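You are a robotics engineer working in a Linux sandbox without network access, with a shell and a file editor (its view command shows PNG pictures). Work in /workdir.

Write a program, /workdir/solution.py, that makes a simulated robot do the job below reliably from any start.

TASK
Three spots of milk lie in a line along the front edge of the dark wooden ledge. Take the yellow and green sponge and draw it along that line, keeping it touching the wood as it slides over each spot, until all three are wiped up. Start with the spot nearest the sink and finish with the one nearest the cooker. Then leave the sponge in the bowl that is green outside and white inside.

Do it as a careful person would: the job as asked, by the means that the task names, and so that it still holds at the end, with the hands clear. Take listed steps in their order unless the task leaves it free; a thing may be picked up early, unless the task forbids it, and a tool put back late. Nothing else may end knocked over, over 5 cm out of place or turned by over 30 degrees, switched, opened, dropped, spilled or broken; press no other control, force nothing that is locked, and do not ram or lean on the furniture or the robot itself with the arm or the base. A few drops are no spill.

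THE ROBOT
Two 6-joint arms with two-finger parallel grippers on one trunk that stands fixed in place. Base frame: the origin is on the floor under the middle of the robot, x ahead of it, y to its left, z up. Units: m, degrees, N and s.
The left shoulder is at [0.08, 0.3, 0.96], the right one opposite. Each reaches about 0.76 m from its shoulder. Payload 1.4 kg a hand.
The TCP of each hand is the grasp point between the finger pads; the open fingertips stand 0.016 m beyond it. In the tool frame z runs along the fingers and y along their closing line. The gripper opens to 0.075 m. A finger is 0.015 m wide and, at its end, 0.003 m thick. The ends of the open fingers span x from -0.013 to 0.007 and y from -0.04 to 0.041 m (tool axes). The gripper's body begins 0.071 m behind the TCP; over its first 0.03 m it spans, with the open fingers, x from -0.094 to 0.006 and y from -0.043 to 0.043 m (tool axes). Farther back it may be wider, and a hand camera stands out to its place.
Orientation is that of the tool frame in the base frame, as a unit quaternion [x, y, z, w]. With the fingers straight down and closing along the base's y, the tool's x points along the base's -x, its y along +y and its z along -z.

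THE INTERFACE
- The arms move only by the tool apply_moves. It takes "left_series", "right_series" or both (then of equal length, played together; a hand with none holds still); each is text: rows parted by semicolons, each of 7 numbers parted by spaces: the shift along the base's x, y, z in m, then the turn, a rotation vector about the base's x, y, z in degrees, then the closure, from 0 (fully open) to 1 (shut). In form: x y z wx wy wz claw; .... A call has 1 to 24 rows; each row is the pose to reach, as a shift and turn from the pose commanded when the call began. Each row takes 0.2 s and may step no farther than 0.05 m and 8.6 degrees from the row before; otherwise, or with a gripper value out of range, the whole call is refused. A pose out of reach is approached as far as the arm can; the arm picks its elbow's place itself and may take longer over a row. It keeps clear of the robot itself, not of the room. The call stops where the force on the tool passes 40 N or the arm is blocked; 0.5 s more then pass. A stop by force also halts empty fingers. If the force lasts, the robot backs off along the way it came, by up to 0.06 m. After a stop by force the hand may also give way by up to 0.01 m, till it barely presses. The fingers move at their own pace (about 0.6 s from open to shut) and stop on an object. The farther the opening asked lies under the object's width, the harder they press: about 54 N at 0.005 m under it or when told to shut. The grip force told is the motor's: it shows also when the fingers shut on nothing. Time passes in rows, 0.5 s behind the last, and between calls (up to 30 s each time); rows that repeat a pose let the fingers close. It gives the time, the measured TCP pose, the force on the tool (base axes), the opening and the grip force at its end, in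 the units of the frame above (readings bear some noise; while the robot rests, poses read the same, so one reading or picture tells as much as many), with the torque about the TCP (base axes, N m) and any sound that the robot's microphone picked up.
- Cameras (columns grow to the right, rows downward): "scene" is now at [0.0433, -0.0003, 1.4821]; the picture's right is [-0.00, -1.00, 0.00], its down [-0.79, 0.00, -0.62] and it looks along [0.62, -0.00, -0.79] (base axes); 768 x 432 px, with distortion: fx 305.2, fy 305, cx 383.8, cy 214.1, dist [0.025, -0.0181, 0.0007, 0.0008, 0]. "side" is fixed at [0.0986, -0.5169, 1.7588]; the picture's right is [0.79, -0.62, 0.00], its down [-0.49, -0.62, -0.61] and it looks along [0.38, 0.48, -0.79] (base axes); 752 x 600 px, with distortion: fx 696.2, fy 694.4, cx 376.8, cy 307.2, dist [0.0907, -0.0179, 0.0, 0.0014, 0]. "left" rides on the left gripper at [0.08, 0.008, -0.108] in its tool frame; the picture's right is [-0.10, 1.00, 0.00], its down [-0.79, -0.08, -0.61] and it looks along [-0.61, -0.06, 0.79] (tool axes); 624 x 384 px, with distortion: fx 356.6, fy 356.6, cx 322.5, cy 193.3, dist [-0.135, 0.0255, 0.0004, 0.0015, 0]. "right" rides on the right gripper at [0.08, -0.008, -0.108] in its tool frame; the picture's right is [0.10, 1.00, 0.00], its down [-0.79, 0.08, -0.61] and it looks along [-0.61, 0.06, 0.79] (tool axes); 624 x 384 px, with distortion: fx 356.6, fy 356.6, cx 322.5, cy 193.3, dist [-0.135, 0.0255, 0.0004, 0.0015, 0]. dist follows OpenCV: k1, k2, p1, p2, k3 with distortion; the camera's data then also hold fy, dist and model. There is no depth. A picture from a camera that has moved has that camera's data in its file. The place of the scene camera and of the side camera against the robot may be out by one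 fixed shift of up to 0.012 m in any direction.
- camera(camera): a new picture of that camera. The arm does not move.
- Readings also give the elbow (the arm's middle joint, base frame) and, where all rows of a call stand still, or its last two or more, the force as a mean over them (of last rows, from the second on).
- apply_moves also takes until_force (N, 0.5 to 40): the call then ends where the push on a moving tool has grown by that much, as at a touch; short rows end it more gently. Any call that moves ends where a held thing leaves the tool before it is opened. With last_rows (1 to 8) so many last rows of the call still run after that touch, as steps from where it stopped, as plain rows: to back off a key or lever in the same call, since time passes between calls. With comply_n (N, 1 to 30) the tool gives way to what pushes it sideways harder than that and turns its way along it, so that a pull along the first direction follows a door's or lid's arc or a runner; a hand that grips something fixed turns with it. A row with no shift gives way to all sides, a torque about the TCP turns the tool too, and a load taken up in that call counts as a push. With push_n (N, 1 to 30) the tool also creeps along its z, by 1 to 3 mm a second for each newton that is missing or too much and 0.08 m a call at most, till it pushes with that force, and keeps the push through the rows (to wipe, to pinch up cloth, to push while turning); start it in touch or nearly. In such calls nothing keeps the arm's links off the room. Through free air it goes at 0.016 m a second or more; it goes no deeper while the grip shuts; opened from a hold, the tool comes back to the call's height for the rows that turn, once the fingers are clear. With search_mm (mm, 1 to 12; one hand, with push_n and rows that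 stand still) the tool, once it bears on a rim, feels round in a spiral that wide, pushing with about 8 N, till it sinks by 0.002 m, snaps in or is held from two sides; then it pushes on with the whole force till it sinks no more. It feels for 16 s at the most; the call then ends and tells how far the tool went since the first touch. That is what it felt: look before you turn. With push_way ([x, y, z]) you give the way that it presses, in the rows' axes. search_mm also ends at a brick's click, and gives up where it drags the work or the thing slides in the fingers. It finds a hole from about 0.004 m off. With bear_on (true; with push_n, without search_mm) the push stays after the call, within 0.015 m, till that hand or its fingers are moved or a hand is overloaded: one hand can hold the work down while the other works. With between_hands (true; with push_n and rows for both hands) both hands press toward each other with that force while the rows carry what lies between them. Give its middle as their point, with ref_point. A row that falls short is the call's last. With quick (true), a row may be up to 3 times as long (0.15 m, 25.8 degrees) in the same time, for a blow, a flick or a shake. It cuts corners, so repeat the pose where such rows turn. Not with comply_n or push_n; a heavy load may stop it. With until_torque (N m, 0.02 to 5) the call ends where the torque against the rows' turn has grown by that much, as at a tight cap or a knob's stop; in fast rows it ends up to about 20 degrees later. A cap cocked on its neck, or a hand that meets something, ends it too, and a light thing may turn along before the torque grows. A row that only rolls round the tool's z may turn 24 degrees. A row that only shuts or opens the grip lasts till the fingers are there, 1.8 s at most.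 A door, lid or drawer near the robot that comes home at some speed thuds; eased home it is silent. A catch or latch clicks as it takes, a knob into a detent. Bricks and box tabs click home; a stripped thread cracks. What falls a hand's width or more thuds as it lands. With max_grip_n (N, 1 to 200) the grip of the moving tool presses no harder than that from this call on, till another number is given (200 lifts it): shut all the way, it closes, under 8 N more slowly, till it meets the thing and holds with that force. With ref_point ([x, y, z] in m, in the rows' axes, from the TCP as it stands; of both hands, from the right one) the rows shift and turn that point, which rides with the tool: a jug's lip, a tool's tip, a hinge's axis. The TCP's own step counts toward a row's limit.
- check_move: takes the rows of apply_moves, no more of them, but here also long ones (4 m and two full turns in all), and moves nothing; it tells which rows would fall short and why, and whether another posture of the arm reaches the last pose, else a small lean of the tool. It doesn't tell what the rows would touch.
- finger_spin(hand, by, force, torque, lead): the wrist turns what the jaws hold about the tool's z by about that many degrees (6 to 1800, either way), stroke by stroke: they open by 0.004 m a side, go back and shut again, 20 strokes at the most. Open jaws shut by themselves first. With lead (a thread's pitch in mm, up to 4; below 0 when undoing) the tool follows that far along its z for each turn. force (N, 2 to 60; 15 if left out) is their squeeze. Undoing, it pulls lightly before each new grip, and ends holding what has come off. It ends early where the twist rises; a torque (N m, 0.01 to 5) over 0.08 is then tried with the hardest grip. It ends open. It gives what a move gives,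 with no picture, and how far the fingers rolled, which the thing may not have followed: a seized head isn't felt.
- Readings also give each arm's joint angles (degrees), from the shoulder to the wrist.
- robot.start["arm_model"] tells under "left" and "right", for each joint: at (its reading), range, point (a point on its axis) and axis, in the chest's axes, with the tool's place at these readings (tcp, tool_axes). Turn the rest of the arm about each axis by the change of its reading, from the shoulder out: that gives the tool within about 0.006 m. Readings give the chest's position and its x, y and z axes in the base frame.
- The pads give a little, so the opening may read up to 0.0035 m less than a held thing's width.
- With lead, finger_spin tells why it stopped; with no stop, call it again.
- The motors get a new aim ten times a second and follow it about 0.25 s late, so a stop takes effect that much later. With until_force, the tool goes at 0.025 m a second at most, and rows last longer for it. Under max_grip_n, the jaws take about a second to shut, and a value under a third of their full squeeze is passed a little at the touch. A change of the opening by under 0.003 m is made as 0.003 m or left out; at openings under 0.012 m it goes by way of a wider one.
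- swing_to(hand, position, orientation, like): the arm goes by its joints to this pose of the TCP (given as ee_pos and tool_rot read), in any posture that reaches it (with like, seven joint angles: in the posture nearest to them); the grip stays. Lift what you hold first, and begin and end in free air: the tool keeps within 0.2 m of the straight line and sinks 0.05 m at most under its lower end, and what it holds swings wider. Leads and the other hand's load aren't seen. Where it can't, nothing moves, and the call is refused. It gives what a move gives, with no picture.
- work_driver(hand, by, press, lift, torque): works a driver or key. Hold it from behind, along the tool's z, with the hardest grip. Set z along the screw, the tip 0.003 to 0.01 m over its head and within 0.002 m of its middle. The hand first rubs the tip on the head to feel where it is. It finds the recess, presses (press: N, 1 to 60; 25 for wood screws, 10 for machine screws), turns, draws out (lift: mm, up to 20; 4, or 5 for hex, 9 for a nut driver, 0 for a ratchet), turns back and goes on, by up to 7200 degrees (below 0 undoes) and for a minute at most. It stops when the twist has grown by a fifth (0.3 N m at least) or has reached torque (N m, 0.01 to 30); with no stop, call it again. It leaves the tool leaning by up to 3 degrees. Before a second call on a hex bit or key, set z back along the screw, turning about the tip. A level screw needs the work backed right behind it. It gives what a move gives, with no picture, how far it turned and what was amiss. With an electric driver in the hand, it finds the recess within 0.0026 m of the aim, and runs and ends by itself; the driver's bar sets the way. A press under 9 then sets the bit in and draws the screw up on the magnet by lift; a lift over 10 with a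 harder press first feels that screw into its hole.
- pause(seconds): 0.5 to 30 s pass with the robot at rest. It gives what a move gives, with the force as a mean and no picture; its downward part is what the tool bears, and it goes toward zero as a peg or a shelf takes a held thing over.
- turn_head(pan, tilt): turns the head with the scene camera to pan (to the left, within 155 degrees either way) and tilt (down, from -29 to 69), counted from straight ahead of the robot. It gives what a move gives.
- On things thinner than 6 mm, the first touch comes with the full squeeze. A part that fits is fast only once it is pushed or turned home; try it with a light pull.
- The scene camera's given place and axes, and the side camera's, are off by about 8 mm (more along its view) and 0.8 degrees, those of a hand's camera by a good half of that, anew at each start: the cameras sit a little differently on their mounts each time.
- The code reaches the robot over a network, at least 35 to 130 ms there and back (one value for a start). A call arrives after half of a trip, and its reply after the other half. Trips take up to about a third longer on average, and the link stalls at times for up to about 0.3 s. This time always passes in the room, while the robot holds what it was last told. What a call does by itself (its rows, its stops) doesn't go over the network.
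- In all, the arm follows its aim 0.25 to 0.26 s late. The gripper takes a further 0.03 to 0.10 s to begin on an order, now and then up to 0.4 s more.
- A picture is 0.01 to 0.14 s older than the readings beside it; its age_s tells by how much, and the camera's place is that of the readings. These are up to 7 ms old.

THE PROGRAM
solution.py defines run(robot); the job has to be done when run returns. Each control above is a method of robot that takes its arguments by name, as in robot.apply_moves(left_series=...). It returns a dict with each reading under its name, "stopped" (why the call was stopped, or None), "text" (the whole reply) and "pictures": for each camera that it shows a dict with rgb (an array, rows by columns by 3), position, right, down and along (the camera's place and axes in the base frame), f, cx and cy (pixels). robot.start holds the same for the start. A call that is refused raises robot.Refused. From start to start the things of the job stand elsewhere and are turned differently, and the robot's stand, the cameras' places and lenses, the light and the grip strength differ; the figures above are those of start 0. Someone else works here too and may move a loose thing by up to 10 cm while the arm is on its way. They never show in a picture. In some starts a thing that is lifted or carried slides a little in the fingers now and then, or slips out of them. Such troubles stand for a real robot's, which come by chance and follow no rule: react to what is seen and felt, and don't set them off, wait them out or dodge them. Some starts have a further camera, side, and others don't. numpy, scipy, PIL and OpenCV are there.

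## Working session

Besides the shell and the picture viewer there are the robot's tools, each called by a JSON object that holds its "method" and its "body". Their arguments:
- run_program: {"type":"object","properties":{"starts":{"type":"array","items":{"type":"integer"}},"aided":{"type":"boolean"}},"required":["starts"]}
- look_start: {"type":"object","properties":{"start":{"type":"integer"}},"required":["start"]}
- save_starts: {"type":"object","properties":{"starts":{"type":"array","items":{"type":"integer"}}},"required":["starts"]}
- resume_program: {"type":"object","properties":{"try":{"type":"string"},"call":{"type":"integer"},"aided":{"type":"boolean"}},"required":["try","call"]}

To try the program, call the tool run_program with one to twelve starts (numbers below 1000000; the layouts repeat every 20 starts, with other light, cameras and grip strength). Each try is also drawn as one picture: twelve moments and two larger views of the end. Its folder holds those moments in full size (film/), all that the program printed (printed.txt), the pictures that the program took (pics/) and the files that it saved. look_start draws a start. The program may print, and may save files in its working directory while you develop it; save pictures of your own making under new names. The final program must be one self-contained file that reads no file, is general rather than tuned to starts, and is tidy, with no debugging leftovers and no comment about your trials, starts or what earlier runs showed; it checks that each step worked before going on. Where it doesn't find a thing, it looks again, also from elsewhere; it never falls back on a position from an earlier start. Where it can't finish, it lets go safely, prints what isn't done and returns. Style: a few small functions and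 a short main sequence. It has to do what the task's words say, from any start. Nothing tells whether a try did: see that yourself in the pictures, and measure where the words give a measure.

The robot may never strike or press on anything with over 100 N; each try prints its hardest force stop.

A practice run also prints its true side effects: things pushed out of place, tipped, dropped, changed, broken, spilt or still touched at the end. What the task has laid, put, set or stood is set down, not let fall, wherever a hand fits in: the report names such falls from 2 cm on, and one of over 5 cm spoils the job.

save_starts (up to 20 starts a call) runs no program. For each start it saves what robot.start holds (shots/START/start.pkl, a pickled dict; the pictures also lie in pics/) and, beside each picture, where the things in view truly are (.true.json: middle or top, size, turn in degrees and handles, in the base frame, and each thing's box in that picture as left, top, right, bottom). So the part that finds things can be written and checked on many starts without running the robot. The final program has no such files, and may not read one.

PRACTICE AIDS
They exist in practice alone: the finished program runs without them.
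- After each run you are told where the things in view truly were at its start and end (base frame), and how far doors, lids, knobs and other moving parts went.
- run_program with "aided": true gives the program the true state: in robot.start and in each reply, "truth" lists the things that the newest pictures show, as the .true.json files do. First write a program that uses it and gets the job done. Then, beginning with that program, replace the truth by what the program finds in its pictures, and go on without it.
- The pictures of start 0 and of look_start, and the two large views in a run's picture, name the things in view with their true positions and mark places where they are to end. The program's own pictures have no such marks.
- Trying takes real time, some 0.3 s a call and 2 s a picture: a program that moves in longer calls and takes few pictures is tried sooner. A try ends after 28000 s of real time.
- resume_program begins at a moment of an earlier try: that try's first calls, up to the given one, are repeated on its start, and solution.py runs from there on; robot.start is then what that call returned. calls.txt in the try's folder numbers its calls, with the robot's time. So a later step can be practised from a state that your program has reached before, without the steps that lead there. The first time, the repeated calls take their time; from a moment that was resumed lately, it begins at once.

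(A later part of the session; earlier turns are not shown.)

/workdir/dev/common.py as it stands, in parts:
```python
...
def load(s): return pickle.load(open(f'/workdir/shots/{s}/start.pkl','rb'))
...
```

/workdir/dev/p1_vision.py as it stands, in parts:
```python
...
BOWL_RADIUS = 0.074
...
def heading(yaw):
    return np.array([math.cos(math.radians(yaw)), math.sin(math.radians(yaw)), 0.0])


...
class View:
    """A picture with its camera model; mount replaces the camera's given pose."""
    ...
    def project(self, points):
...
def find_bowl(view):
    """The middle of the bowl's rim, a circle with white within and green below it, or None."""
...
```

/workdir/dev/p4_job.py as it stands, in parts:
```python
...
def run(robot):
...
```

{"method": "run_program", "body": {"starts": [1000,1001,1002,1003,1004,1005,1006,1007,1008,1009]}}

```text
start 1000: the program ran to its end; ended at 142 s after 111 calls; force stops 0; side effects: none; picture: runs/018_start1000/film.png
truly, at the start (base frame, m): sponge middle [0.447, -0.117, 0.926]; cereal bowl middle [0.54, -0.319, 0.944], turned 118.0 degrees; spinach leaf middle [0.746, 0.272, 0.918], turned -69.0 degrees; seasoning jar middle [0.693, 0.088, 0.973], turned -20.0 degrees
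truly, at the end (base frame, m): sponge middle [0.54, -0.32, 0.95]; cereal bowl middle [0.54, -0.319, 0.944], turned 118.0 degrees
truly, parts that move: salt canister spout turns from 0 (shut) to 60 (open) degrees: -0 at the start, -0 to -0 on the way, -0 at the end; seasoning jar flip lid turns from 0 (shut) to 150 (open) degrees: -0 at the start, -0 to -0 on the way, -0 at the end

start 1001: the program ran to its end; ended at 136 s after 103 calls; force stops 0; side effects: none; picture: runs/018_start1001/film.png
truly, at the start (base frame, m): sponge middle [0.559, -0.03, 0.926]; cereal bowl middle [0.51, -0.236, 0.944], turned -1.0 degrees; seasoning jar middle [0.693, 0.188, 0.973], turned -20.0 degrees; seasoning jar flip lid middle [0.693, 0.188, 1.04], turned to -0.0 degrees (shut 0.0, open 150.0); spinach leaf middle [0.746, 0.372, 0.918], turned -69.0 degrees
truly, at the end (base frame, m): sponge middle [0.55, -0.202, 0.95]; cereal bowl middle [0.549, -0.2, 0.944], turned -3.0 degrees
truly, parts that move: seasoning jar flip lid turns from 0 (shut) to 150 (open) degrees: -0 at the start, -0 to -0 on the way, -0 at the end; salt canister spout turns from 0 (shut) to 60 (open) degrees: -0 at the start, -0 to -0 on the way, -0 at the end

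start 1002: the program ran to its end; ended at 110 s after 85 calls; force stops 0; side effects: none; picture: runs/018_start1002/film.png
truly, at the start (base frame, m): sponge middle [0.441, -0.038, 0.926]; cereal bowl middle [0.497, -0.203, 0.944], turned 104.0 degrees; seasoning jar middle [0.693, 0.188, 0.973], turned -20.0 degrees; seasoning jar flip lid middle [0.693, 0.188, 1.04], turned to -0.0 degrees (shut 0.0, open 150.0); spinach leaf middle [0.746, 0.372, 0.918], turned -69.0 degrees
truly, at the end (base frame, m): sponge middle [0.497, -0.203, 0.95]; cereal bowl middle [0.497, -0.203, 0.944], turned 104.0 degrees
truly, parts that move: seasoning jar flip lid turns from 0 (shut) to 150 (open) degrees: -0 at the start, -0 to -0 on the way, -0 at the end; salt canister spout turns from 0 (shut) to 60 (open) degrees: -0 at the start, -0 to -0 on the way, -0 at the end

start 1003: the program ran to its end; ended at 127 s after 98 calls; force stops 0; side effects: none; picture: runs/018_start1003/film.png
truly, at the start (base frame, m): sponge middle [0.533, 0.037, 0.926]; cereal bowl middle [0.456, -0.15, 0.944], turned 68.0 degrees; spinach leaf middle [0.672, -0.467, 0.979], turned 10.0 degrees; spinach leaf middle [0.679, -0.48, 0.98], turned -169.0 degrees; spinach leaf middle [0.691, -0.464, 0.948], turned 135.0 degrees; spinach leaf middle [0.691, -0.468, 0.954], turned 171.0 degrees; spinach leaf middle [0.689, -0.44, 0.971], turned -47.0 degrees; spinach leaf middle [0.686, -0.46, 0.968], turned -41.0 degrees; spinach leaf middle [0.685, -0.496, 0.968], turned 174.0 degrees; spinach leaf middle [0.693, -0.429, 0.977], turned -42.0 degrees; spinach leaf middle [0.7, -0.423, 0.964], turned 161.0 degrees; spinach leaf middle [0.68,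 -0.512, 0.974], turned -140.0 degrees; spinach leaf middle [0.708, -0.424, 0.969], turned -26.0 degrees; spinach leaf middle [0.692, -0.524, 0.967], turned -154.0 degrees; spinach leaf middle [0.717, -0.408, 0.973], turned 107.0 degrees; spinach leaf middle [0.718, -0.415, 0.975], turned 104.0 degrees
truly, at the end (base frame, m): sponge middle [0.456, -0.152, 0.95]; cereal bowl middle [0.456, -0.15, 0.944], turned 68.0 degrees; spinach leaf middle [0.672, -0.467, 0.979], turned 10.0 degrees; spinach leaf middle [0.679, -0.48, 0.98], turned -169.0 degrees; spinach leaf middle [0.689, -0.44, 0.971], turned -47.0 degrees; spinach leaf middle [0.68, -0.512, 0.974], turned -140.0 degrees; spinach leaf middle [0.685, -0.496, 0.968], turned 174.0 degrees; spinach leaf middle [0.686, -0.46, 0.968], turned -41.0 degrees; spinach leaf middle [0.693, -0.429, 0.977], turned -42.0 degrees; spinach leaf middle [0.691, -0.468, 0.954], turned 171.0 degrees; spinach leaf middle [0.691, -0.464, 0.948], turned 135.0 degrees; spinach leaf middle [0.7, -0.423, 0.964], turned 161.0 degrees; spinach leaf middle [0.692, -0.524, 0.967], turned -154.0 degrees; spinach leaf middle [0.708, -0.424, 0.969], turned -26.0 degrees
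truly, parts that move: salt canister spout turns from 0 (shut) to 60 (open) degrees: -0 at the start, -0 to -0 on the way, -0 at the end; seasoning jar flip lid turns from 0 (shut) to 150 (open) degrees: -0 at the start, -0 to -0 on the way, -0 at the end

start 1004: the program ran to its end; ended at 143 s after 104 calls; force stops 0; side effects: none; picture: runs/018_start1004/film.png
truly, at the start (base frame, m): sponge middle [0.631, -0.108, 0.926]; cereal bowl middle [0.619, -0.294, 0.944], turned 89.0 degrees
truly, at the end (base frame, m): sponge middle [0.622, -0.297, 0.951]; cereal bowl middle [0.619, -0.294, 0.944], turned 89.0 degrees
truly, parts that move: salt canister spout turns from 0 (shut) to 60 (open) degrees: -0 at the start, -0 to -0 on the way, -0 at the end; seasoning jar flip lid turns from 0 (shut) to 150 (open) degrees: -0 at the start, -0 to -0 on the way, -0 at the end

start 1005: the program ran to its end; ended at 121 s after 96 calls; force stops 0; side effects: none; picture: runs/018_start1005/film.png
truly, at the start (base frame, m): sponge middle [0.503, -0.057, 0.926]; cereal bowl middle [0.52, -0.212, 0.944], turned 11.0 degrees; seasoning jar middle [0.693, 0.138, 0.973], turned -20.0 degrees; spinach leaf middle [0.746, 0.322, 0.918], turned -69.0 degrees; seasoning jar flip lid middle [0.693, 0.138, 1.04], turned to -0.0 degrees (shut 0.0, open 150.0)
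truly, at the end (base frame, m): sponge middle [0.52, -0.213, 0.95]; cereal bowl middle [0.52, -0.212, 0.944], turned 11.0 degrees
truly, parts that move: seasoning jar flip lid turns from 0 (shut) to 150 (open) degrees: -0 at the start, -0 to -0 on the way, -0 at the end; salt canister spout turns from 0 (shut) to 60 (open) degrees: -0 at the start, -0 to -0 on the way, -0 at the end

start 1006: the program ran to its end; ended at 144 s after 113 calls; force stops 0; side effects: none; picture: runs/018_start1006/film.png
truly, at the start (base frame, m): sponge middle [0.5, -0.06, 0.926]; cereal bowl middle [0.462, -0.235, 0.944], turned 171.0 degrees; spinach leaf middle [0.722, -0.517, 0.979], turned 10.0 degrees; spinach leaf middle [0.729, -0.53, 0.98], turned -169.0 degrees; spinach leaf middle [0.739, -0.49, 0.971], turned -47.0 degrees; spinach leaf middle [0.75, -0.473, 0.964], turned 161.0 degrees; spinach leaf middle [0.743, -0.479, 0.977], turned -42.0 degrees; spinach leaf middle [0.73, -0.562, 0.974], turned -140.0 degrees; spinach leaf middle [0.758, -0.474, 0.969], turned -26.0 degrees; spinach leaf middle [0.768, -0.467, 0.955], turned 122.0 degrees; spinach leaf middle [0.767, -0.458, 0.973], turned 107.0 degrees; spinach leaf middle [0.768, -0.465, 0.975], turned 104.0 degrees; spinach leaf middle [0.779, -0.514, 0.971], turned -22.0 degrees; spinach leaf middle [0.754, -0.59, 0.972], turned -126.0 degrees; frying pan middle [0.724, -0.547, 0.979], turned -78.0 degrees; seasoning jar middle [0.693, 0.138, 0.973], turned -20.0 degrees
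truly, at the end (base frame, m): sponge middle [0.461, -0.238, 0.951]; cereal bowl middle [0.462, -0.235, 0.944], turned 171.0 degrees
truly, parts that move: salt canister spout turns from 0 (shut) to 60 (open) degrees: -0 at the start, -0 to -0 on the way, -0 at the end; seasoning jar flip lid turns from 0 (shut) to 150 (open) degrees: -0 at the start, -0 to -0 on the way, -0 at the end

start 1007: the program ran to its end; ended at 144 s after 103 calls; force stops 0; side effects: none; picture: runs/018_start1007/film.png
truly, at the start (base frame, m): sponge middle [0.579, 0.012, 0.926]; cereal bowl middle [0.572, -0.18, 0.944], turned -32.0 degrees; seasoning jar middle [0.693, 0.188, 0.973], turned -20.0 degrees; seasoning jar flip lid middle [0.693, 0.188, 1.04], turned to -0.0 degrees (shut 0.0, open 150.0); spinach leaf middle [0.746, 0.372, 0.918], turned -69.0 degrees
truly, at the end (base frame, m): sponge middle [0.572, -0.183, 0.95]; cereal bowl middle [0.572, -0.18, 0.944], turned -32.0 degrees
truly, parts that move: seasoning jar flip lid turns from 0 (shut) to 150 (open) degrees: -0 at the start, -0 to -0 on the way, -0 at the end; salt canister spout turns from 0 (shut) to 60 (open) degrees: -0 at the start, -0 to -0 on the way, -0 at the end

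start 1008: the program ran to its end; ended at 152 s after 119 calls; force stops 0; side effects: none; picture: runs/018_start1008/film.png
truly, at the start (base frame, m): sponge middle [0.517, -0.097, 0.926]; cereal bowl middle [0.65, -0.242, 0.944], turned 71.0 degrees
truly, at the end (base frame, m): sponge middle [0.656, -0.244, 0.951]; cereal bowl middle [0.65, -0.243, 0.944], turned 69.0 degrees
truly, parts that move: salt canister spout turns from 0 (shut) to 60 (open) degrees: -0 at the start, -0 to -0 on the way, -0 at the end; seasoning jar flip lid turns from 0 (shut) to 150 (open) degrees: -0 at the start, -0 to -0 on the way, -0 at the end

start 1009: the program ran to its end; ended at 110 s after 82 calls; force stops 0; side effects: none; picture: runs/018_start1009/film.png
truly, at the start (base frame, m): sponge middle [0.473, -0.028, 0.926]; cereal bowl middle [0.516, -0.178, 0.944], turned -88.0 degrees; seasoning jar middle [0.693, 0.188, 0.973], turned -20.0 degrees; seasoning jar flip lid middle [0.693, 0.188, 1.04], turned to -0.0 degrees (shut 0.0, open 150.0); spinach leaf middle [0.746, 0.372, 0.918], turned -69.0 degrees
truly, at the end (base frame, m): sponge middle [0.516, -0.181, 0.95]; cereal bowl middle [0.516, -0.178, 0.944], turned -88.0 degrees; spinach leaf middle [0.722, -0.467, 0.979], turned 10.0 degrees; spinach leaf middle [0.729, -0.48, 0.98], turned -169.0 degrees
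truly, parts that move: seasoning jar flip lid turns from 0 (shut) to 150 (open) degrees: -0 at the start, -0 to -0 on the way, -0 at the end; salt canister spout turns from 0 (shut) to 60 (open) degrees: -0 at the start, -0 to -0 on the way, -0 at the end
```

```bash
cd /workdir; ls runs/018_start1000 runs/018_start1000/pics runs/018_start1000/film | tr '\n' ' '; echo; head -c 600 runs/018_start1000/calls.txt; echo; cat runs/018_*/printed.txt | head; cat dev/mont.py
```

```text
runs/018_start1000: calls.txt film film.png pics printed.txt solution.py  runs/018_start1000/film: 00_0s.png 01_10s.png 02_23s.png 03_41s.png 04_52s.png 05_68s.png 06_77s.png 07_87s.png 08_105s.png 09_116s.png 10_129s.png 11_142s.png  runs/018_start1000/pics: 000_left.json 000_left.png 000_right.json 000_right.png 000_scene.json 000_scene.png 000_side.json 000_side.png 008_scene.json 008_scene.png 010_right.json 010_right.png 014_right.json 014_right.png 015_scene.json 015_scene.png 037_scene.json 037_scene.png 040_left.json 040_left.png 043_left.json 043_left.png 049_left.json 049_left.png 050_scene.json 050_scene.png 064_scene.json 064_scene.png 069_scene.json 069_scene.png 072_scene.json 072_scene.png 075_scene.json 075_scene.png 078_scene.json 078_scene.png 081_scene.json 081_scene.png 085_scene.json 085_scene.png 097_scene.json 097_scene.png 100_right.json 100_right.png 103_right.json 103_right.png 104_scene.json 104_scene.png 118_scene.json 118_scene.png 128_scene.json 128_scene.png 
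1 2.5 s apply_moves
2 5.0 s apply_moves
3 6.8 s apply_moves
4 8.8 s apply_moves
5 10.1 s turn_head
6 10.2 s camera
7 14.8 s apply_moves
8 14.9 s camera
9 16.5 s apply_moves
10 17.5 s apply_moves
11 17.5 s camera
12 17.8 s camera
13 19.4 s apply_moves
14 20.1 s apply_moves
15 21.1 s apply_moves
16 22.3 s apply_moves
17 23.0 s apply_moves
18 24.2 s apply_moves
19 25.1 s apply_moves
20 28.7 s apply_moves
21 29.9 s apply_moves
22 30.7 s apply_moves
23 31.6 s apply_moves
24 32.6 s apply_moves
25 33.6 s apply_moves
26 34.7 s apply_moves
27 36.7 s apply_moves
28 39.7 s apply_moves
29 40.7 s turn_head
import sys,cv2,numpy as np,glob
def mont(files,out,cols=3,w=520):
    ims=[]
    for f in files:
        i=cv2.imread(f) if isinstance(f,str) else f
        i=cv2.resize(i,(w,int(w*i.shape[0]/i.shape[1])),interpolation=cv2.INTER_AREA)
        if isinstance(f,str): cv2.putText(i,'/'.join(f.split('/')[-3::2]),(4,14),0,.45,(0,255,255),1)
        ims.append(i)
    h=max(i.shape[0] for i in ims);ims=[np.pad(i,((0,h-i.shape[0]),(0,0),(0,0))) for i in ims]
    while len(ims)%cols: ims.append(ims[0]*0)
    cv2.imwrite(out,np.vstack([np.hstack(ims[k:k+cols]) for k in range(0,len(ims),cols)]))
if __name__=='__main__': mont(sys.argv[3:],'/workdir/dev/v.png',int(sys.argv[1]),int(sys.argv[2]))
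```

```bash
cd /workdir/dev; cat > t35.py <<'E'
# one row a try: first look, three moments of the stroke, last look
import sys,glob,cv2,numpy as np,itertools
rows=[]
for d in sys.argv[1:]:
    P=sorted(glob.glob(d+'/pics/*.png'))[1:];P=[p for p in P if '/000_' not in p]
    S=[p for p in P if 'scene' in p];run=max((list(g) for k,g in itertools.groupby(P,lambda p:'scene' in p) if k),key=len)
    ims=[cv2.imread(p)[95:245,215:645] for p in (S[0],run[3],run[4],run[5],S[-1])]
    ims=[cv2.resize(np.clip(i*(95/i.mean()),0,255).astype(np.uint8),(330,115),interpolation=cv2.INTER_AREA) for i in ims]
    cv2.putText(ims[0],d.split('start')[-1],(3,108),0,.5,(0,255,255),1);rows.append(np.hstack(ims))
cv2.imwrite('v.png',np.vstack(rows))
E
python t35.py ../runs/018_*
```

```text
(no output)
```

View /workdir/dev/v.png

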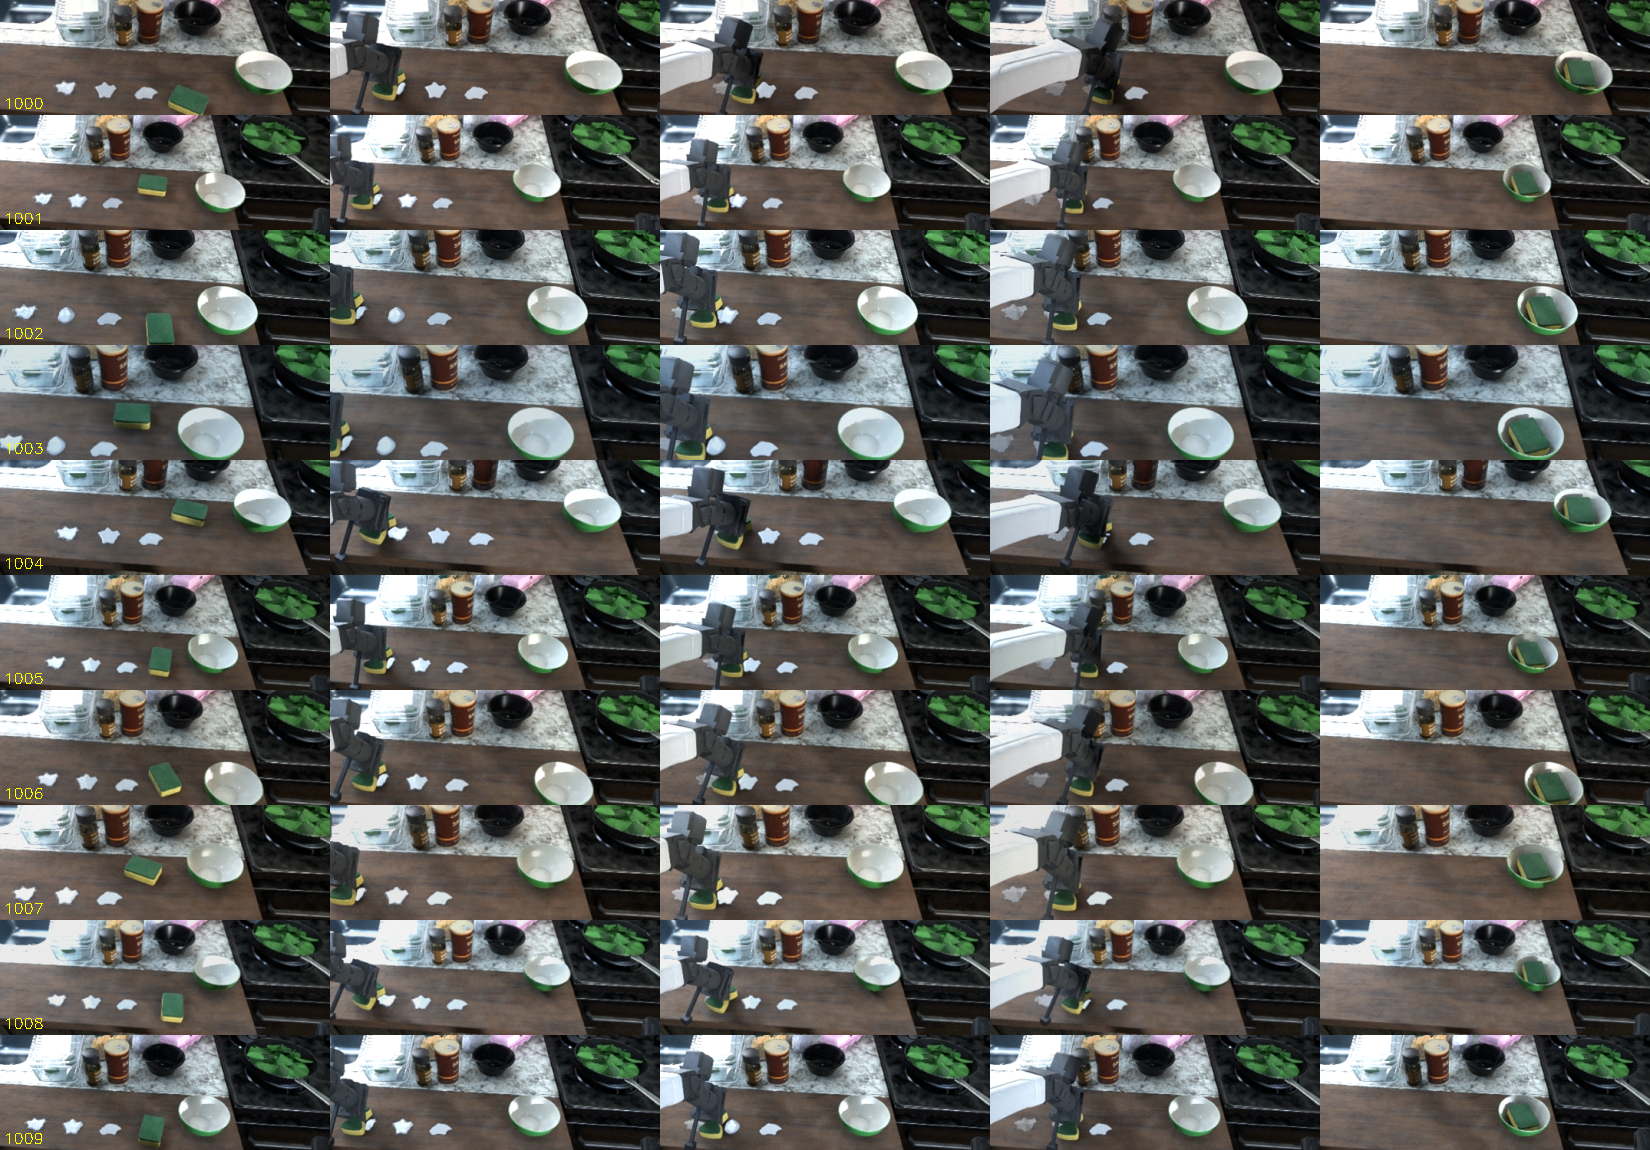

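```bash
cd /workdir/dev; python - <<'E'
import glob,cv2,numpy as np,itertools
rows=[]
for d in ('1002','1007','1009'):
    P=[p for p in sorted(glob.glob(f'../runs/018_start{d}/pics/*.png')) if '/000_' not in p]
    S=[p for p in P if 'scene' in p];run=max((list(g) for k,g in itertools.groupby(P,lambda p:'scene' in p) if k),key=len)
    ims=[]
    for p in run[4:9]+[S[-1]]:
        i=cv2.imread(p)[165:245,205:405];i=cv2.resize(np.clip(i*1.7,0,255).astype(np.uint8),(500,200),interpolation=cv2.INTER_CUBIC);cv2.putText(i,d+' '+p[-13:-10],(3,192),0,.5,(0,255,255),1);ims.append(i)
    rows+=[np.hstack(ims[:3]),np.hstack(ims[3:])]
cv2.imwrite('v.png',np.vstack(rows))
E
```

```text
(no output)
```

View /workdir/dev/v.png

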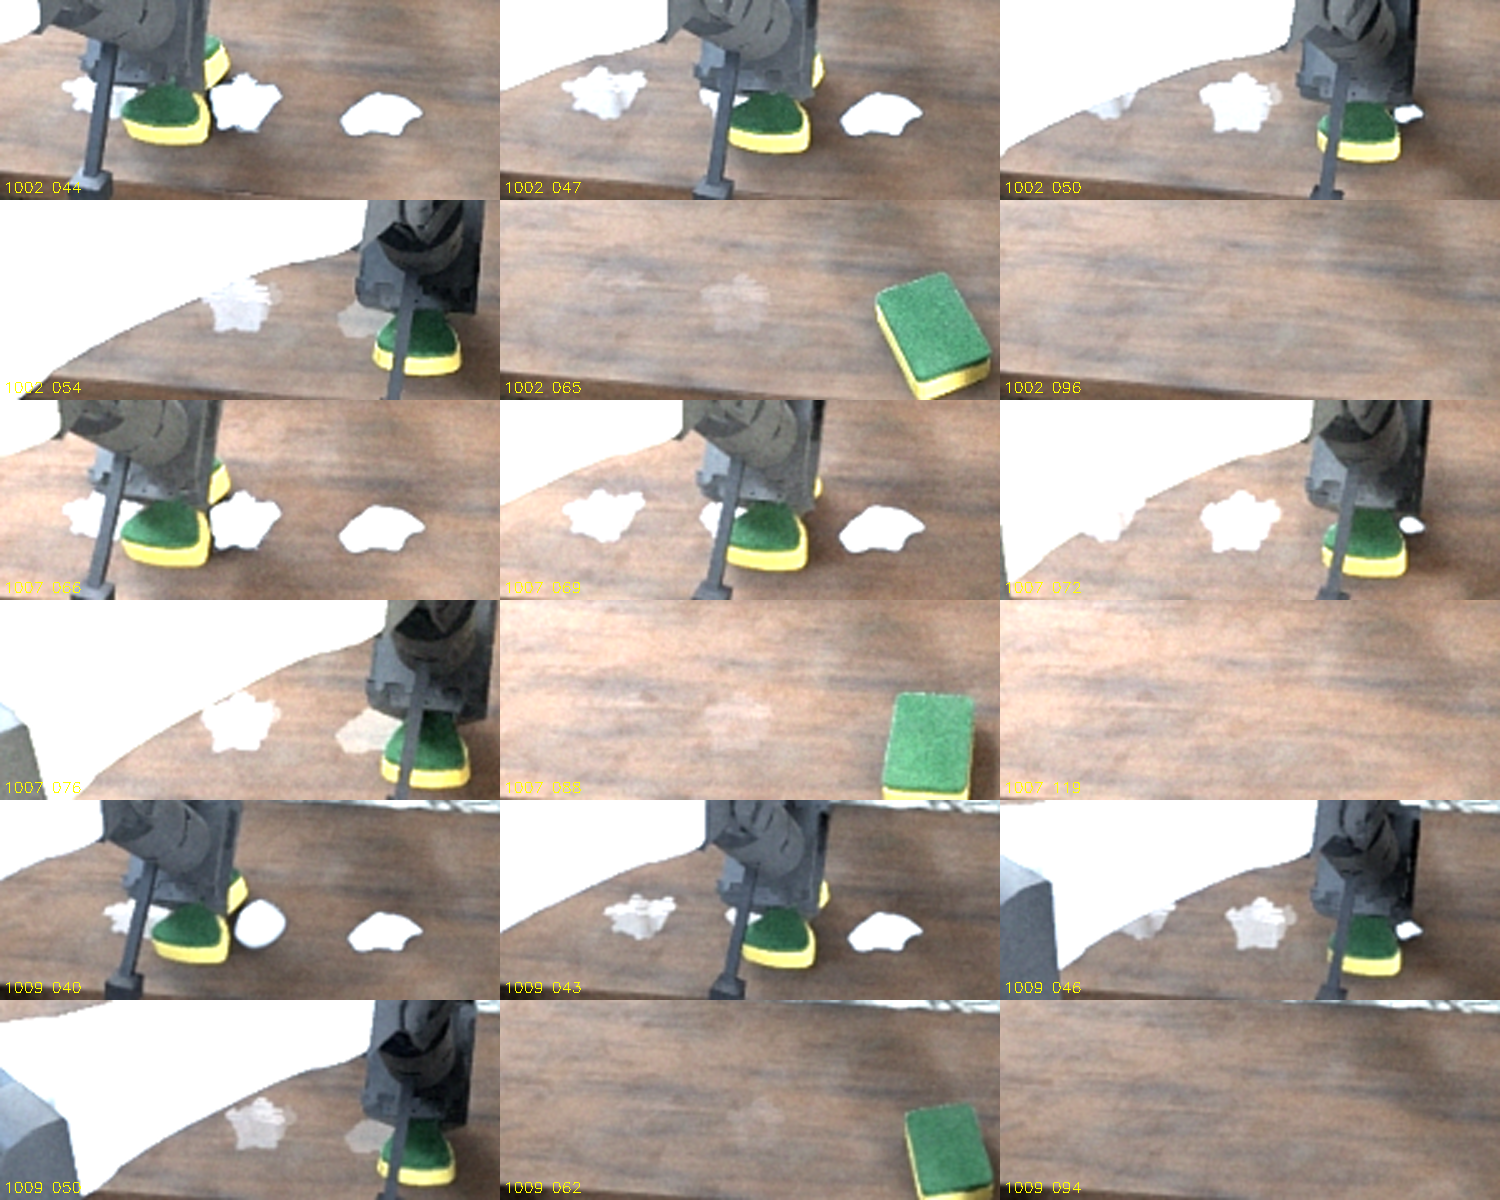

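{"method": "run_program", "body": {"starts": [1010,1011,1012,1013,1014,1015,1016,1017,1018,1019]}}

```text
start 1010: the program ran to its end; ended at 112 s after 90 calls; force stops 0; side effects: none; picture: runs/019_start1010/film.png
truly, at the start (base frame, m): sponge middle [0.495, -0.034, 0.926]; cereal bowl middle [0.668, -0.113, 0.944], turned -10.0 degrees
truly, at the end (base frame, m): sponge middle [0.669, -0.136, 0.953]; cereal bowl middle [0.665, -0.125, 0.944], turned -12.0 degrees
truly, parts that move: salt canister spout turns from 0 (shut) to 60 (open) degrees: -0 at the start, -0 to -0 on the way, -0 at the end; seasoning jar flip lid turns from 0 (shut) to 150 (open) degrees: -0 at the start, -0 to -0 on the way, -0 at the end

start 1011: the program ran to its end; ended at 135 s after 101 calls; force stops 0; side effects: none; picture: runs/019_start1011/film.png
truly, at the start (base frame, m): sponge middle [0.539, -0.12, 0.926]; cereal bowl middle [0.548, -0.305, 0.944], turned 158.0 degrees; spinach leaf middle [0.746, 0.272, 0.918], turned -69.0 degrees; seasoning jar middle [0.693, 0.088, 0.973], turned -20.0 degrees
truly, at the end (base frame, m): sponge middle [0.548, -0.307, 0.95]; cereal bowl middle [0.548, -0.305, 0.944], turned 158.0 degrees
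truly, parts that move: salt canister spout turns from 0 (shut) to 60 (open) degrees: -0 at the start, -0 to -0 on the way, -0 at the end; seasoning jar flip lid turns from 0 (shut) to 150 (open) degrees: -0 at the start, -0 to -0 on the way, -0 at the end

start 1012: the program ran to its end; ended at 139 s after 112 calls; force stops 0; side effects: none; picture: runs/019_start1012/film.png
truly, at the start (base frame, m): sponge middle [0.576, -0.088, 0.926]; cereal bowl middle [0.582, -0.279, 0.944], turned -4.0 degrees; seasoning jar middle [0.693, 0.138, 0.973], turned -20.0 degrees; spinach leaf middle [0.746, 0.322, 0.918], turned -69.0 degrees; seasoning jar flip lid middle [0.693, 0.138, 1.04], turned to -0.0 degrees (shut 0.0, open 150.0)
truly, at the end (base frame, m): sponge middle [0.582, -0.281, 0.95]; cereal bowl middle [0.582, -0.279, 0.944], turned -4.0 degrees; spinach leaf middle [0.722, -0.517, 0.979], turned 10.0 degrees
truly, parts that move: seasoning jar flip lid turns from 0 (shut) to 150 (open) degrees: -0 at the start, -0 to -0 on the way, -0 at the end; salt canister spout turns from 0 (shut) to 60 (open) degrees: -0 at the start, -0 to -0 on the way, -0 at the end; egg carton lid turns from 0 (shut) to 165 (open) degrees: 6.9 at the start, 6.9 to 6.9 on the way, 6.9 at the end

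start 1013: the program ran to its end; ended at 142 s after 108 calls; force stops 0; side effects: none; picture: runs/019_start1013/film.png
truly, at the start (base frame, m): sponge middle [0.51, -0.079, 0.926]; cereal bowl middle [0.592, -0.261, 0.944], turned 115.0 degrees; seasoning jar middle [0.693, 0.138, 0.973], turned -20.0 degrees; spinach leaf middle [0.746, 0.322, 0.918], turned -69.0 degrees; seasoning jar flip lid middle [0.693, 0.138, 1.04], turned to -0.0 degrees (shut 0.0, open 150.0)
truly, at the end (base frame, m): sponge middle [0.591, -0.261, 0.95]; cereal bowl middle [0.592, -0.261, 0.944], turned 115.0 degrees
truly, parts that move: seasoning jar flip lid turns from 0 (shut) to 150 (open) degrees: -0 at the start, -0 to -0 on the way, -0 at the end; salt canister spout turns from 0 (shut) to 60 (open) degrees: -0 at the start, -0 to -0 on the way, -0 at the end

start 1014: the program ran to its end; ended at 114 s after 88 calls; force stops 0; side effects: none; picture: runs/019_start1014/film.png
truly, at the start (base frame, m): sponge middle [0.476, -0.049, 0.926]; cereal bowl middle [0.52, -0.22, 0.944], turned -124.0 degrees; seasoning jar middle [0.693, 0.138, 0.973], turned -20.0 degrees; spinach leaf middle [0.746, 0.322, 0.918], turned -69.0 degrees; seasoning jar flip lid middle [0.693, 0.138, 1.04], turned to -0.0 degrees (shut 0.0, open 150.0)
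truly, at the end (base frame, m): sponge middle [0.519, -0.223, 0.951]; cereal bowl middle [0.52, -0.22, 0.944], turned -124.0 degrees
truly, parts that move: seasoning jar flip lid turns from 0 (shut) to 150 (open) degrees: -0 at the start, -0 to -0 on the way, -0 at the end; salt canister spout turns from 0 (shut) to 60 (open) degrees: -0 at the start, -0 to -0 on the way, -0 at the end

start 1015: the program ran to its end; ended at 171 s after 134 calls; force stops 0; side effects: none; picture: runs/019_start1015/film.png
truly, at the start (base frame, m): sponge middle [0.517, 0.015, 0.926]; cereal bowl middle [0.59, -0.181, 0.944], turned 86.0 degrees; seasoning jar middle [0.693, 0.238, 0.973], turned -20.0 degrees; seasoning jar flip lid middle [0.693, 0.238, 1.04], turned to -0.0 degrees (shut 0.0, open 150.0); spinach leaf middle [0.722, -0.417, 0.979], turned 10.0 degrees
truly, at the end (base frame, m): sponge middle [0.591, -0.183, 0.951]; cereal bowl middle [0.59, -0.181, 0.944], turned 86.0 degrees; spinach leaf middle [0.722, -0.417, 0.979], turned 10.0 degrees; spinach leaf middle [0.729, -0.43, 0.98], turned -169.0 degrees
truly, parts that move: seasoning jar flip lid turns from 0 (shut) to 150 (open) degrees: -0 at the start, -0 to -0 on the way, -0 at the end; salt canister spout turns from 0 (shut) to 60 (open) degrees: -0 at the start, -0 to -0 on the way, -0 at the end
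Setback: stopped in row 2 (left hand): the arm was blocked; the commanded pose is now the measured one

start 1016: the program ran to its end; ended at 145 s after 116 calls; force stops 0; side effects: none; picture: runs/019_start1016/film.png
truly, at the start (base frame, m): sponge middle [0.486, -0.133, 0.926]; cereal bowl middle [0.665, -0.276, 0.944], turned -81.0 degrees
truly, at the end (base frame, m): sponge middle [0.662, -0.281, 0.951]; cereal bowl middle [0.664, -0.279, 0.944], turned -83.0 degrees
truly, parts that move: salt canister spout turns from 0 (shut) to 60 (open) degrees: -0 at the start, -0 to -0 on the way, -0 at the end; seasoning jar flip lid turns from 0 (shut) to 150 (open) degrees: -0 at the start, -0 to -0 on the way, -0 at the end

start 1017: the program ran to its end; ended at 109 s after 86 calls; force stops 0; side effects: none; picture: runs/019_start1017/film.png
truly, at the start (base frame, m): sponge middle [0.439, -0.096, 0.926]; cereal bowl middle [0.456, -0.24, 0.944], turned 71.0 degrees; spinach leaf middle [0.722, -0.517, 0.979], turned 10.0 degrees; spinach leaf middle [0.729, -0.53, 0.98], turned -169.0 degrees; spinach leaf middle [0.739, -0.49, 0.971], turned -47.0 degrees; spinach leaf middle [0.743, -0.479, 0.977], turned -42.0 degrees; spinach leaf middle [0.73, -0.562, 0.974], turned -140.0 degrees; spinach leaf middle [0.768, -0.465, 0.975], turned 104.0 degrees; spinach leaf middle [0.754, -0.59, 0.972], turned -126.0 degrees; spinach leaf middle [0.779, -0.514, 0.971], turned -22.0 degrees; frying pan middle [0.724, -0.547, 0.979], turned -78.0 degrees; seasoning jar middle [0.693, 0.138, 0.973], turned -20.0 degrees; spinach leaf middle [0.762, -0.586, 0.973], turned -133.0 degrees; spinach leaf middle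 [0.786, -0.532, 0.98], turned -57.0 degrees; spinach leaf middle [0.786, -0.547, 0.982], turned 121.0 degrees; spinach leaf middle [0.807, -0.453, 0.973], turned 84.0 degrees
truly, at the end (base frame, m): sponge middle [0.456, -0.242, 0.95]; cereal bowl middle [0.456, -0.24, 0.944], turned 71.0 degrees
truly, parts that move: salt canister spout turns from 0 (shut) to 60 (open) degrees: -0 at the start, -0 to -0 on the way, -0 at the end; seasoning jar flip lid turns from 0 (shut) to 150 (open) degrees: -0 at the start, -0 to -0 on the way, -0 at the end

start 1018: the program ran to its end; ended at 143 s after 101 calls; force stops 0; side effects: none; picture: runs/019_start1018/film.png
truly, at the start (base frame, m): sponge middle [0.51, -0.151, 0.926]; cereal bowl middle [0.678, -0.261, 0.944], turned 82.0 degrees
truly, at the end (base frame, m): sponge middle [0.683, -0.264, 0.951]; cereal bowl middle [0.678, -0.263, 0.944], turned 78.0 degrees
truly, parts that move: salt canister spout turns from 0 (shut) to 60 (open) degrees: -0 at the start, -0 to -0 on the way, -0 at the end; seasoning jar flip lid turns from 0 (shut) to 150 (open) degrees: -0 at the start, -0 to -0 on the way, -0 at the end

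start 1019: the program ran to its end; ended at 115 s after 90 calls; force stops 0; side effects: none; picture: runs/019_start1019/film.png
truly, at the start (base frame, m): sponge middle [0.525, -0.074, 0.926]; cereal bowl middle [0.543, -0.27, 0.944], turned 170.0 degrees; seasoning jar middle [0.693, 0.138, 0.973], turned -20.0 degrees; spinach leaf middle [0.746, 0.322, 0.918], turned -69.0 degrees; seasoning jar flip lid middle [0.693, 0.138, 1.04], turned to -0.0 degrees (shut 0.0, open 150.0)
truly, at the end (base frame, m): sponge middle [0.544, -0.271, 0.95]; cereal bowl middle [0.543, -0.27, 0.944], turned 170.0 degrees
truly, parts that move: seasoning jar flip lid turns from 0 (shut) to 150 (open) degrees: -0 at the start, -0 to -0 on the way, -0 at the end; salt canister spout turns from 0 (shut) to 60 (open) degrees: -0 at the start, -0 to -0 on the way, -0 at the end
```

```bash
cd /workdir/dev; python t35.py ../runs/019_*; cp v.png v2.png; grep -n -i -B4 -A3 "block\|stop" ../runs/019_start1015/calls.txt | head -30; ls ../runs/019_start1015/pics | grep png | tr '\n' ' '
```

```text
000_left.png 000_right.png 000_scene.png 000_side.png 007_scene.png 010_left.png 019_scene.png 022_right.png 026_right.png 027_scene.png 049_scene.png 052_left.png 055_left.png 058_left.png 059_scene.png 062_left.png 064_left.png 065_scene.png 083_scene.png 090_scene.png 093_scene.png 096_scene.png 099_scene.png 102_scene.png 106_scene.png 119_scene.png 121_right.png 125_right.png 126_scene.png 142_scene.png 151_scene.png 
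```

View /workdir/dev/v2.png

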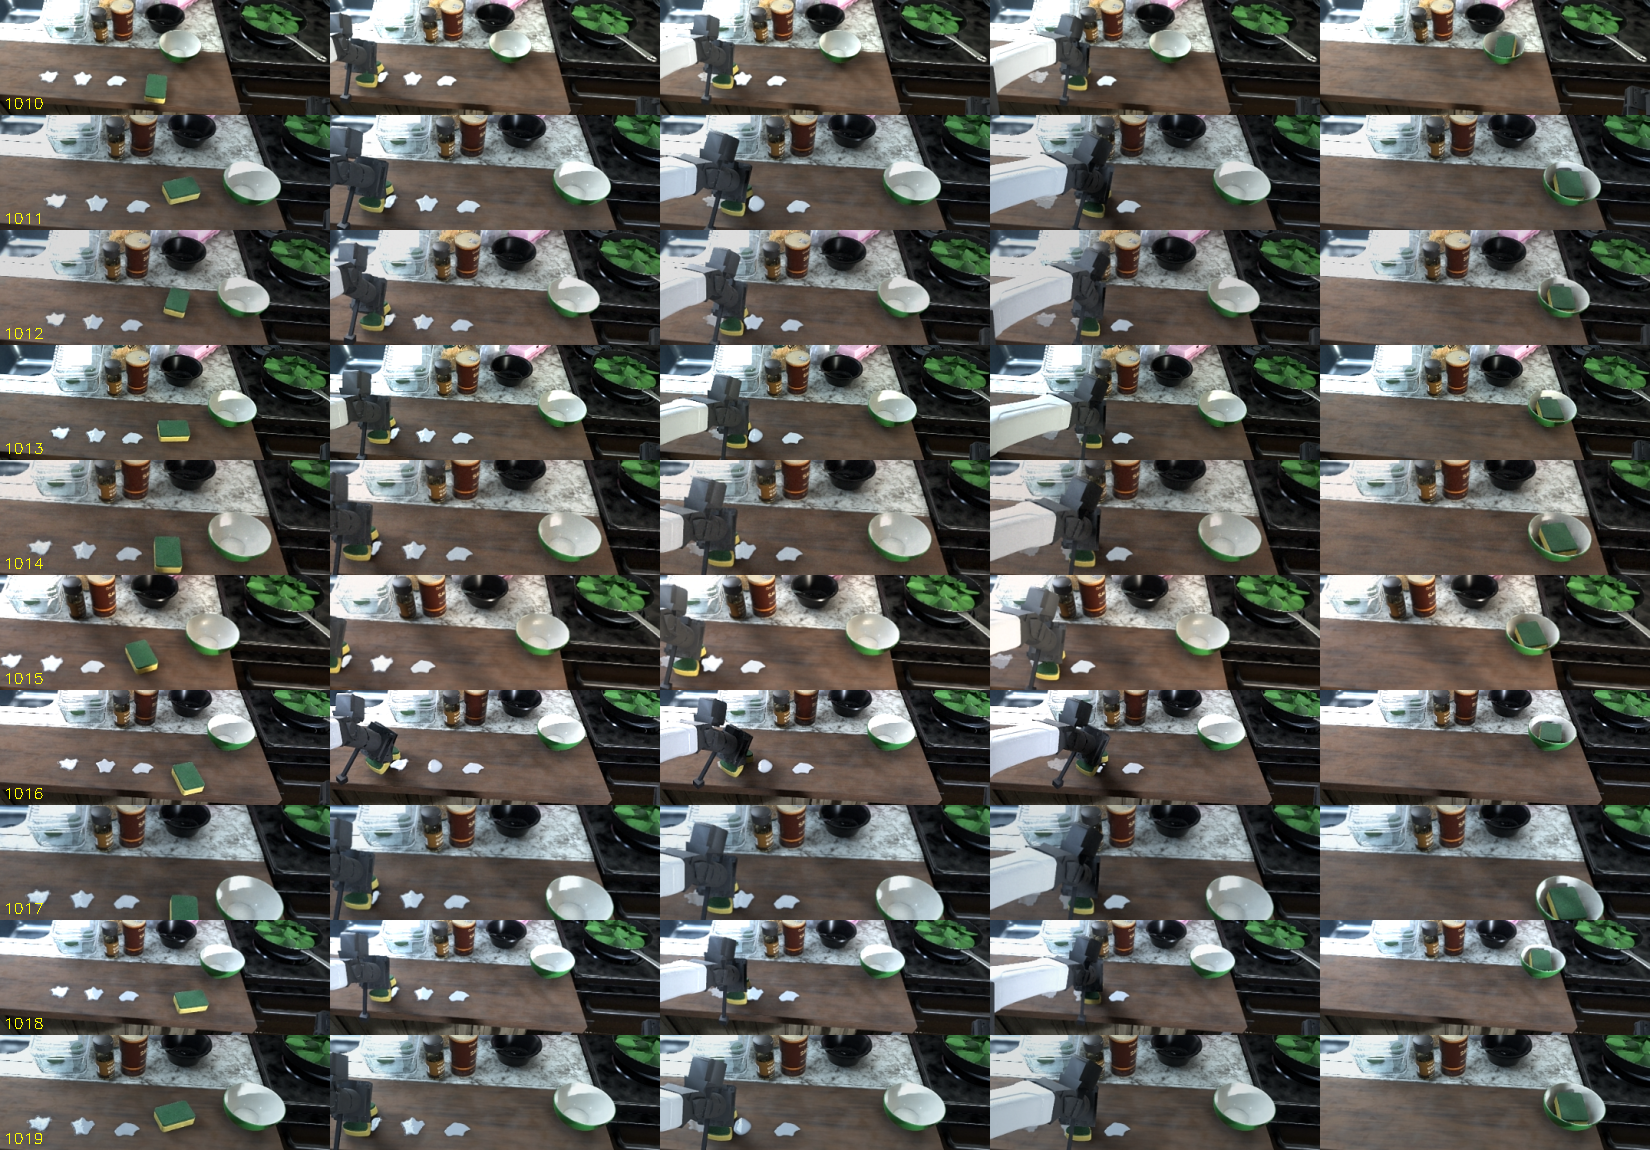

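View /workdir/runs/019_start1015/film.png

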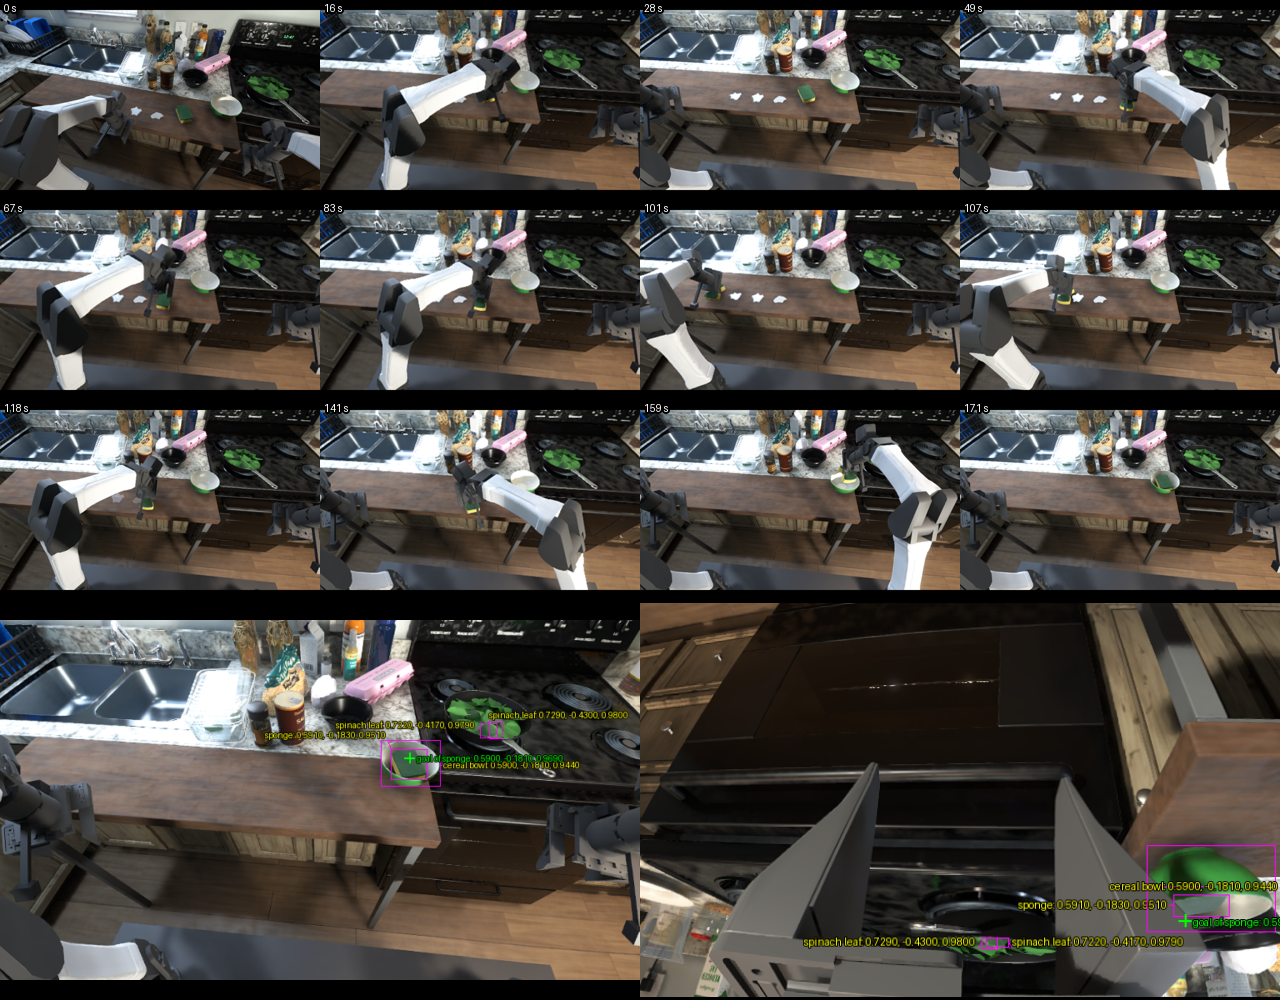

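```bash
cd /workdir/dev; python - <<'E'
import glob,cv2,json,numpy as np
exec(open('p1_vision.py').read())
ims=[]
for d in ('019_start1010','019_start1016','018_start1008'):
    S=sorted(glob.glob(f'../runs/{d}/pics/*scene.png'))
    for p in S[-2:]:
        j=json.load(open(p[:-3]+'json'));im=cv2.imread(p);j['rgb']=im[...,::-1];v=View(j);b=find_bowl(v);print(d,p[-13:],b)
        u=v.project(b).astype(int);K=4
        c=cv2.resize(np.clip(im[u[1]-45:u[1]+35,u[0]-55:u[0]+55]*1.3,0,255).astype(np.uint8),None,fx=K,fy=K,interpolation=cv2.INTER_CUBIC)
        for a in range(0,360,10): cv2.circle(c,tuple(np.round((v.project(b+heading(a)*BOWL_RADIUS)-u+[55.5,45.5])*K).astype(int)),1,(0,0,255),-1)
        ims.append(c)
cv2.imwrite('v.png',np.vstack([np.hstack(ims[0::2]),np.hstack(ims[1::2])]))
E
for f in ../runs/0{07,08,09,14,15,16,17}_*/log.txt; do awk '/bowl over/{f=1} f&&/align/{print FILENAME, $0; f=0}' $f; done | sed 's/.*runs.//; s/.log.txt//; s/believed.*//; s/\[ *[0-9.]*\] align//' | awk '/None/{n++; print} END{print n, NR}'
```

```text
019_start1010 090_scene.png [ 0.666 -0.116  0.978]
019_start1010 102_scene.png [ 0.662 -0.127  0.978]
019_start1016 125_scene.png [ 0.688 -0.268  0.978]
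019_start1016 133_scene.png [ 0.685 -0.273  0.978]
018_start1008 129_scene.png [ 0.639 -0.229  0.978]
018_start1008 137_scene.png [ 0.638 -0.231  0.978]
008_start27  None 
1 73
```

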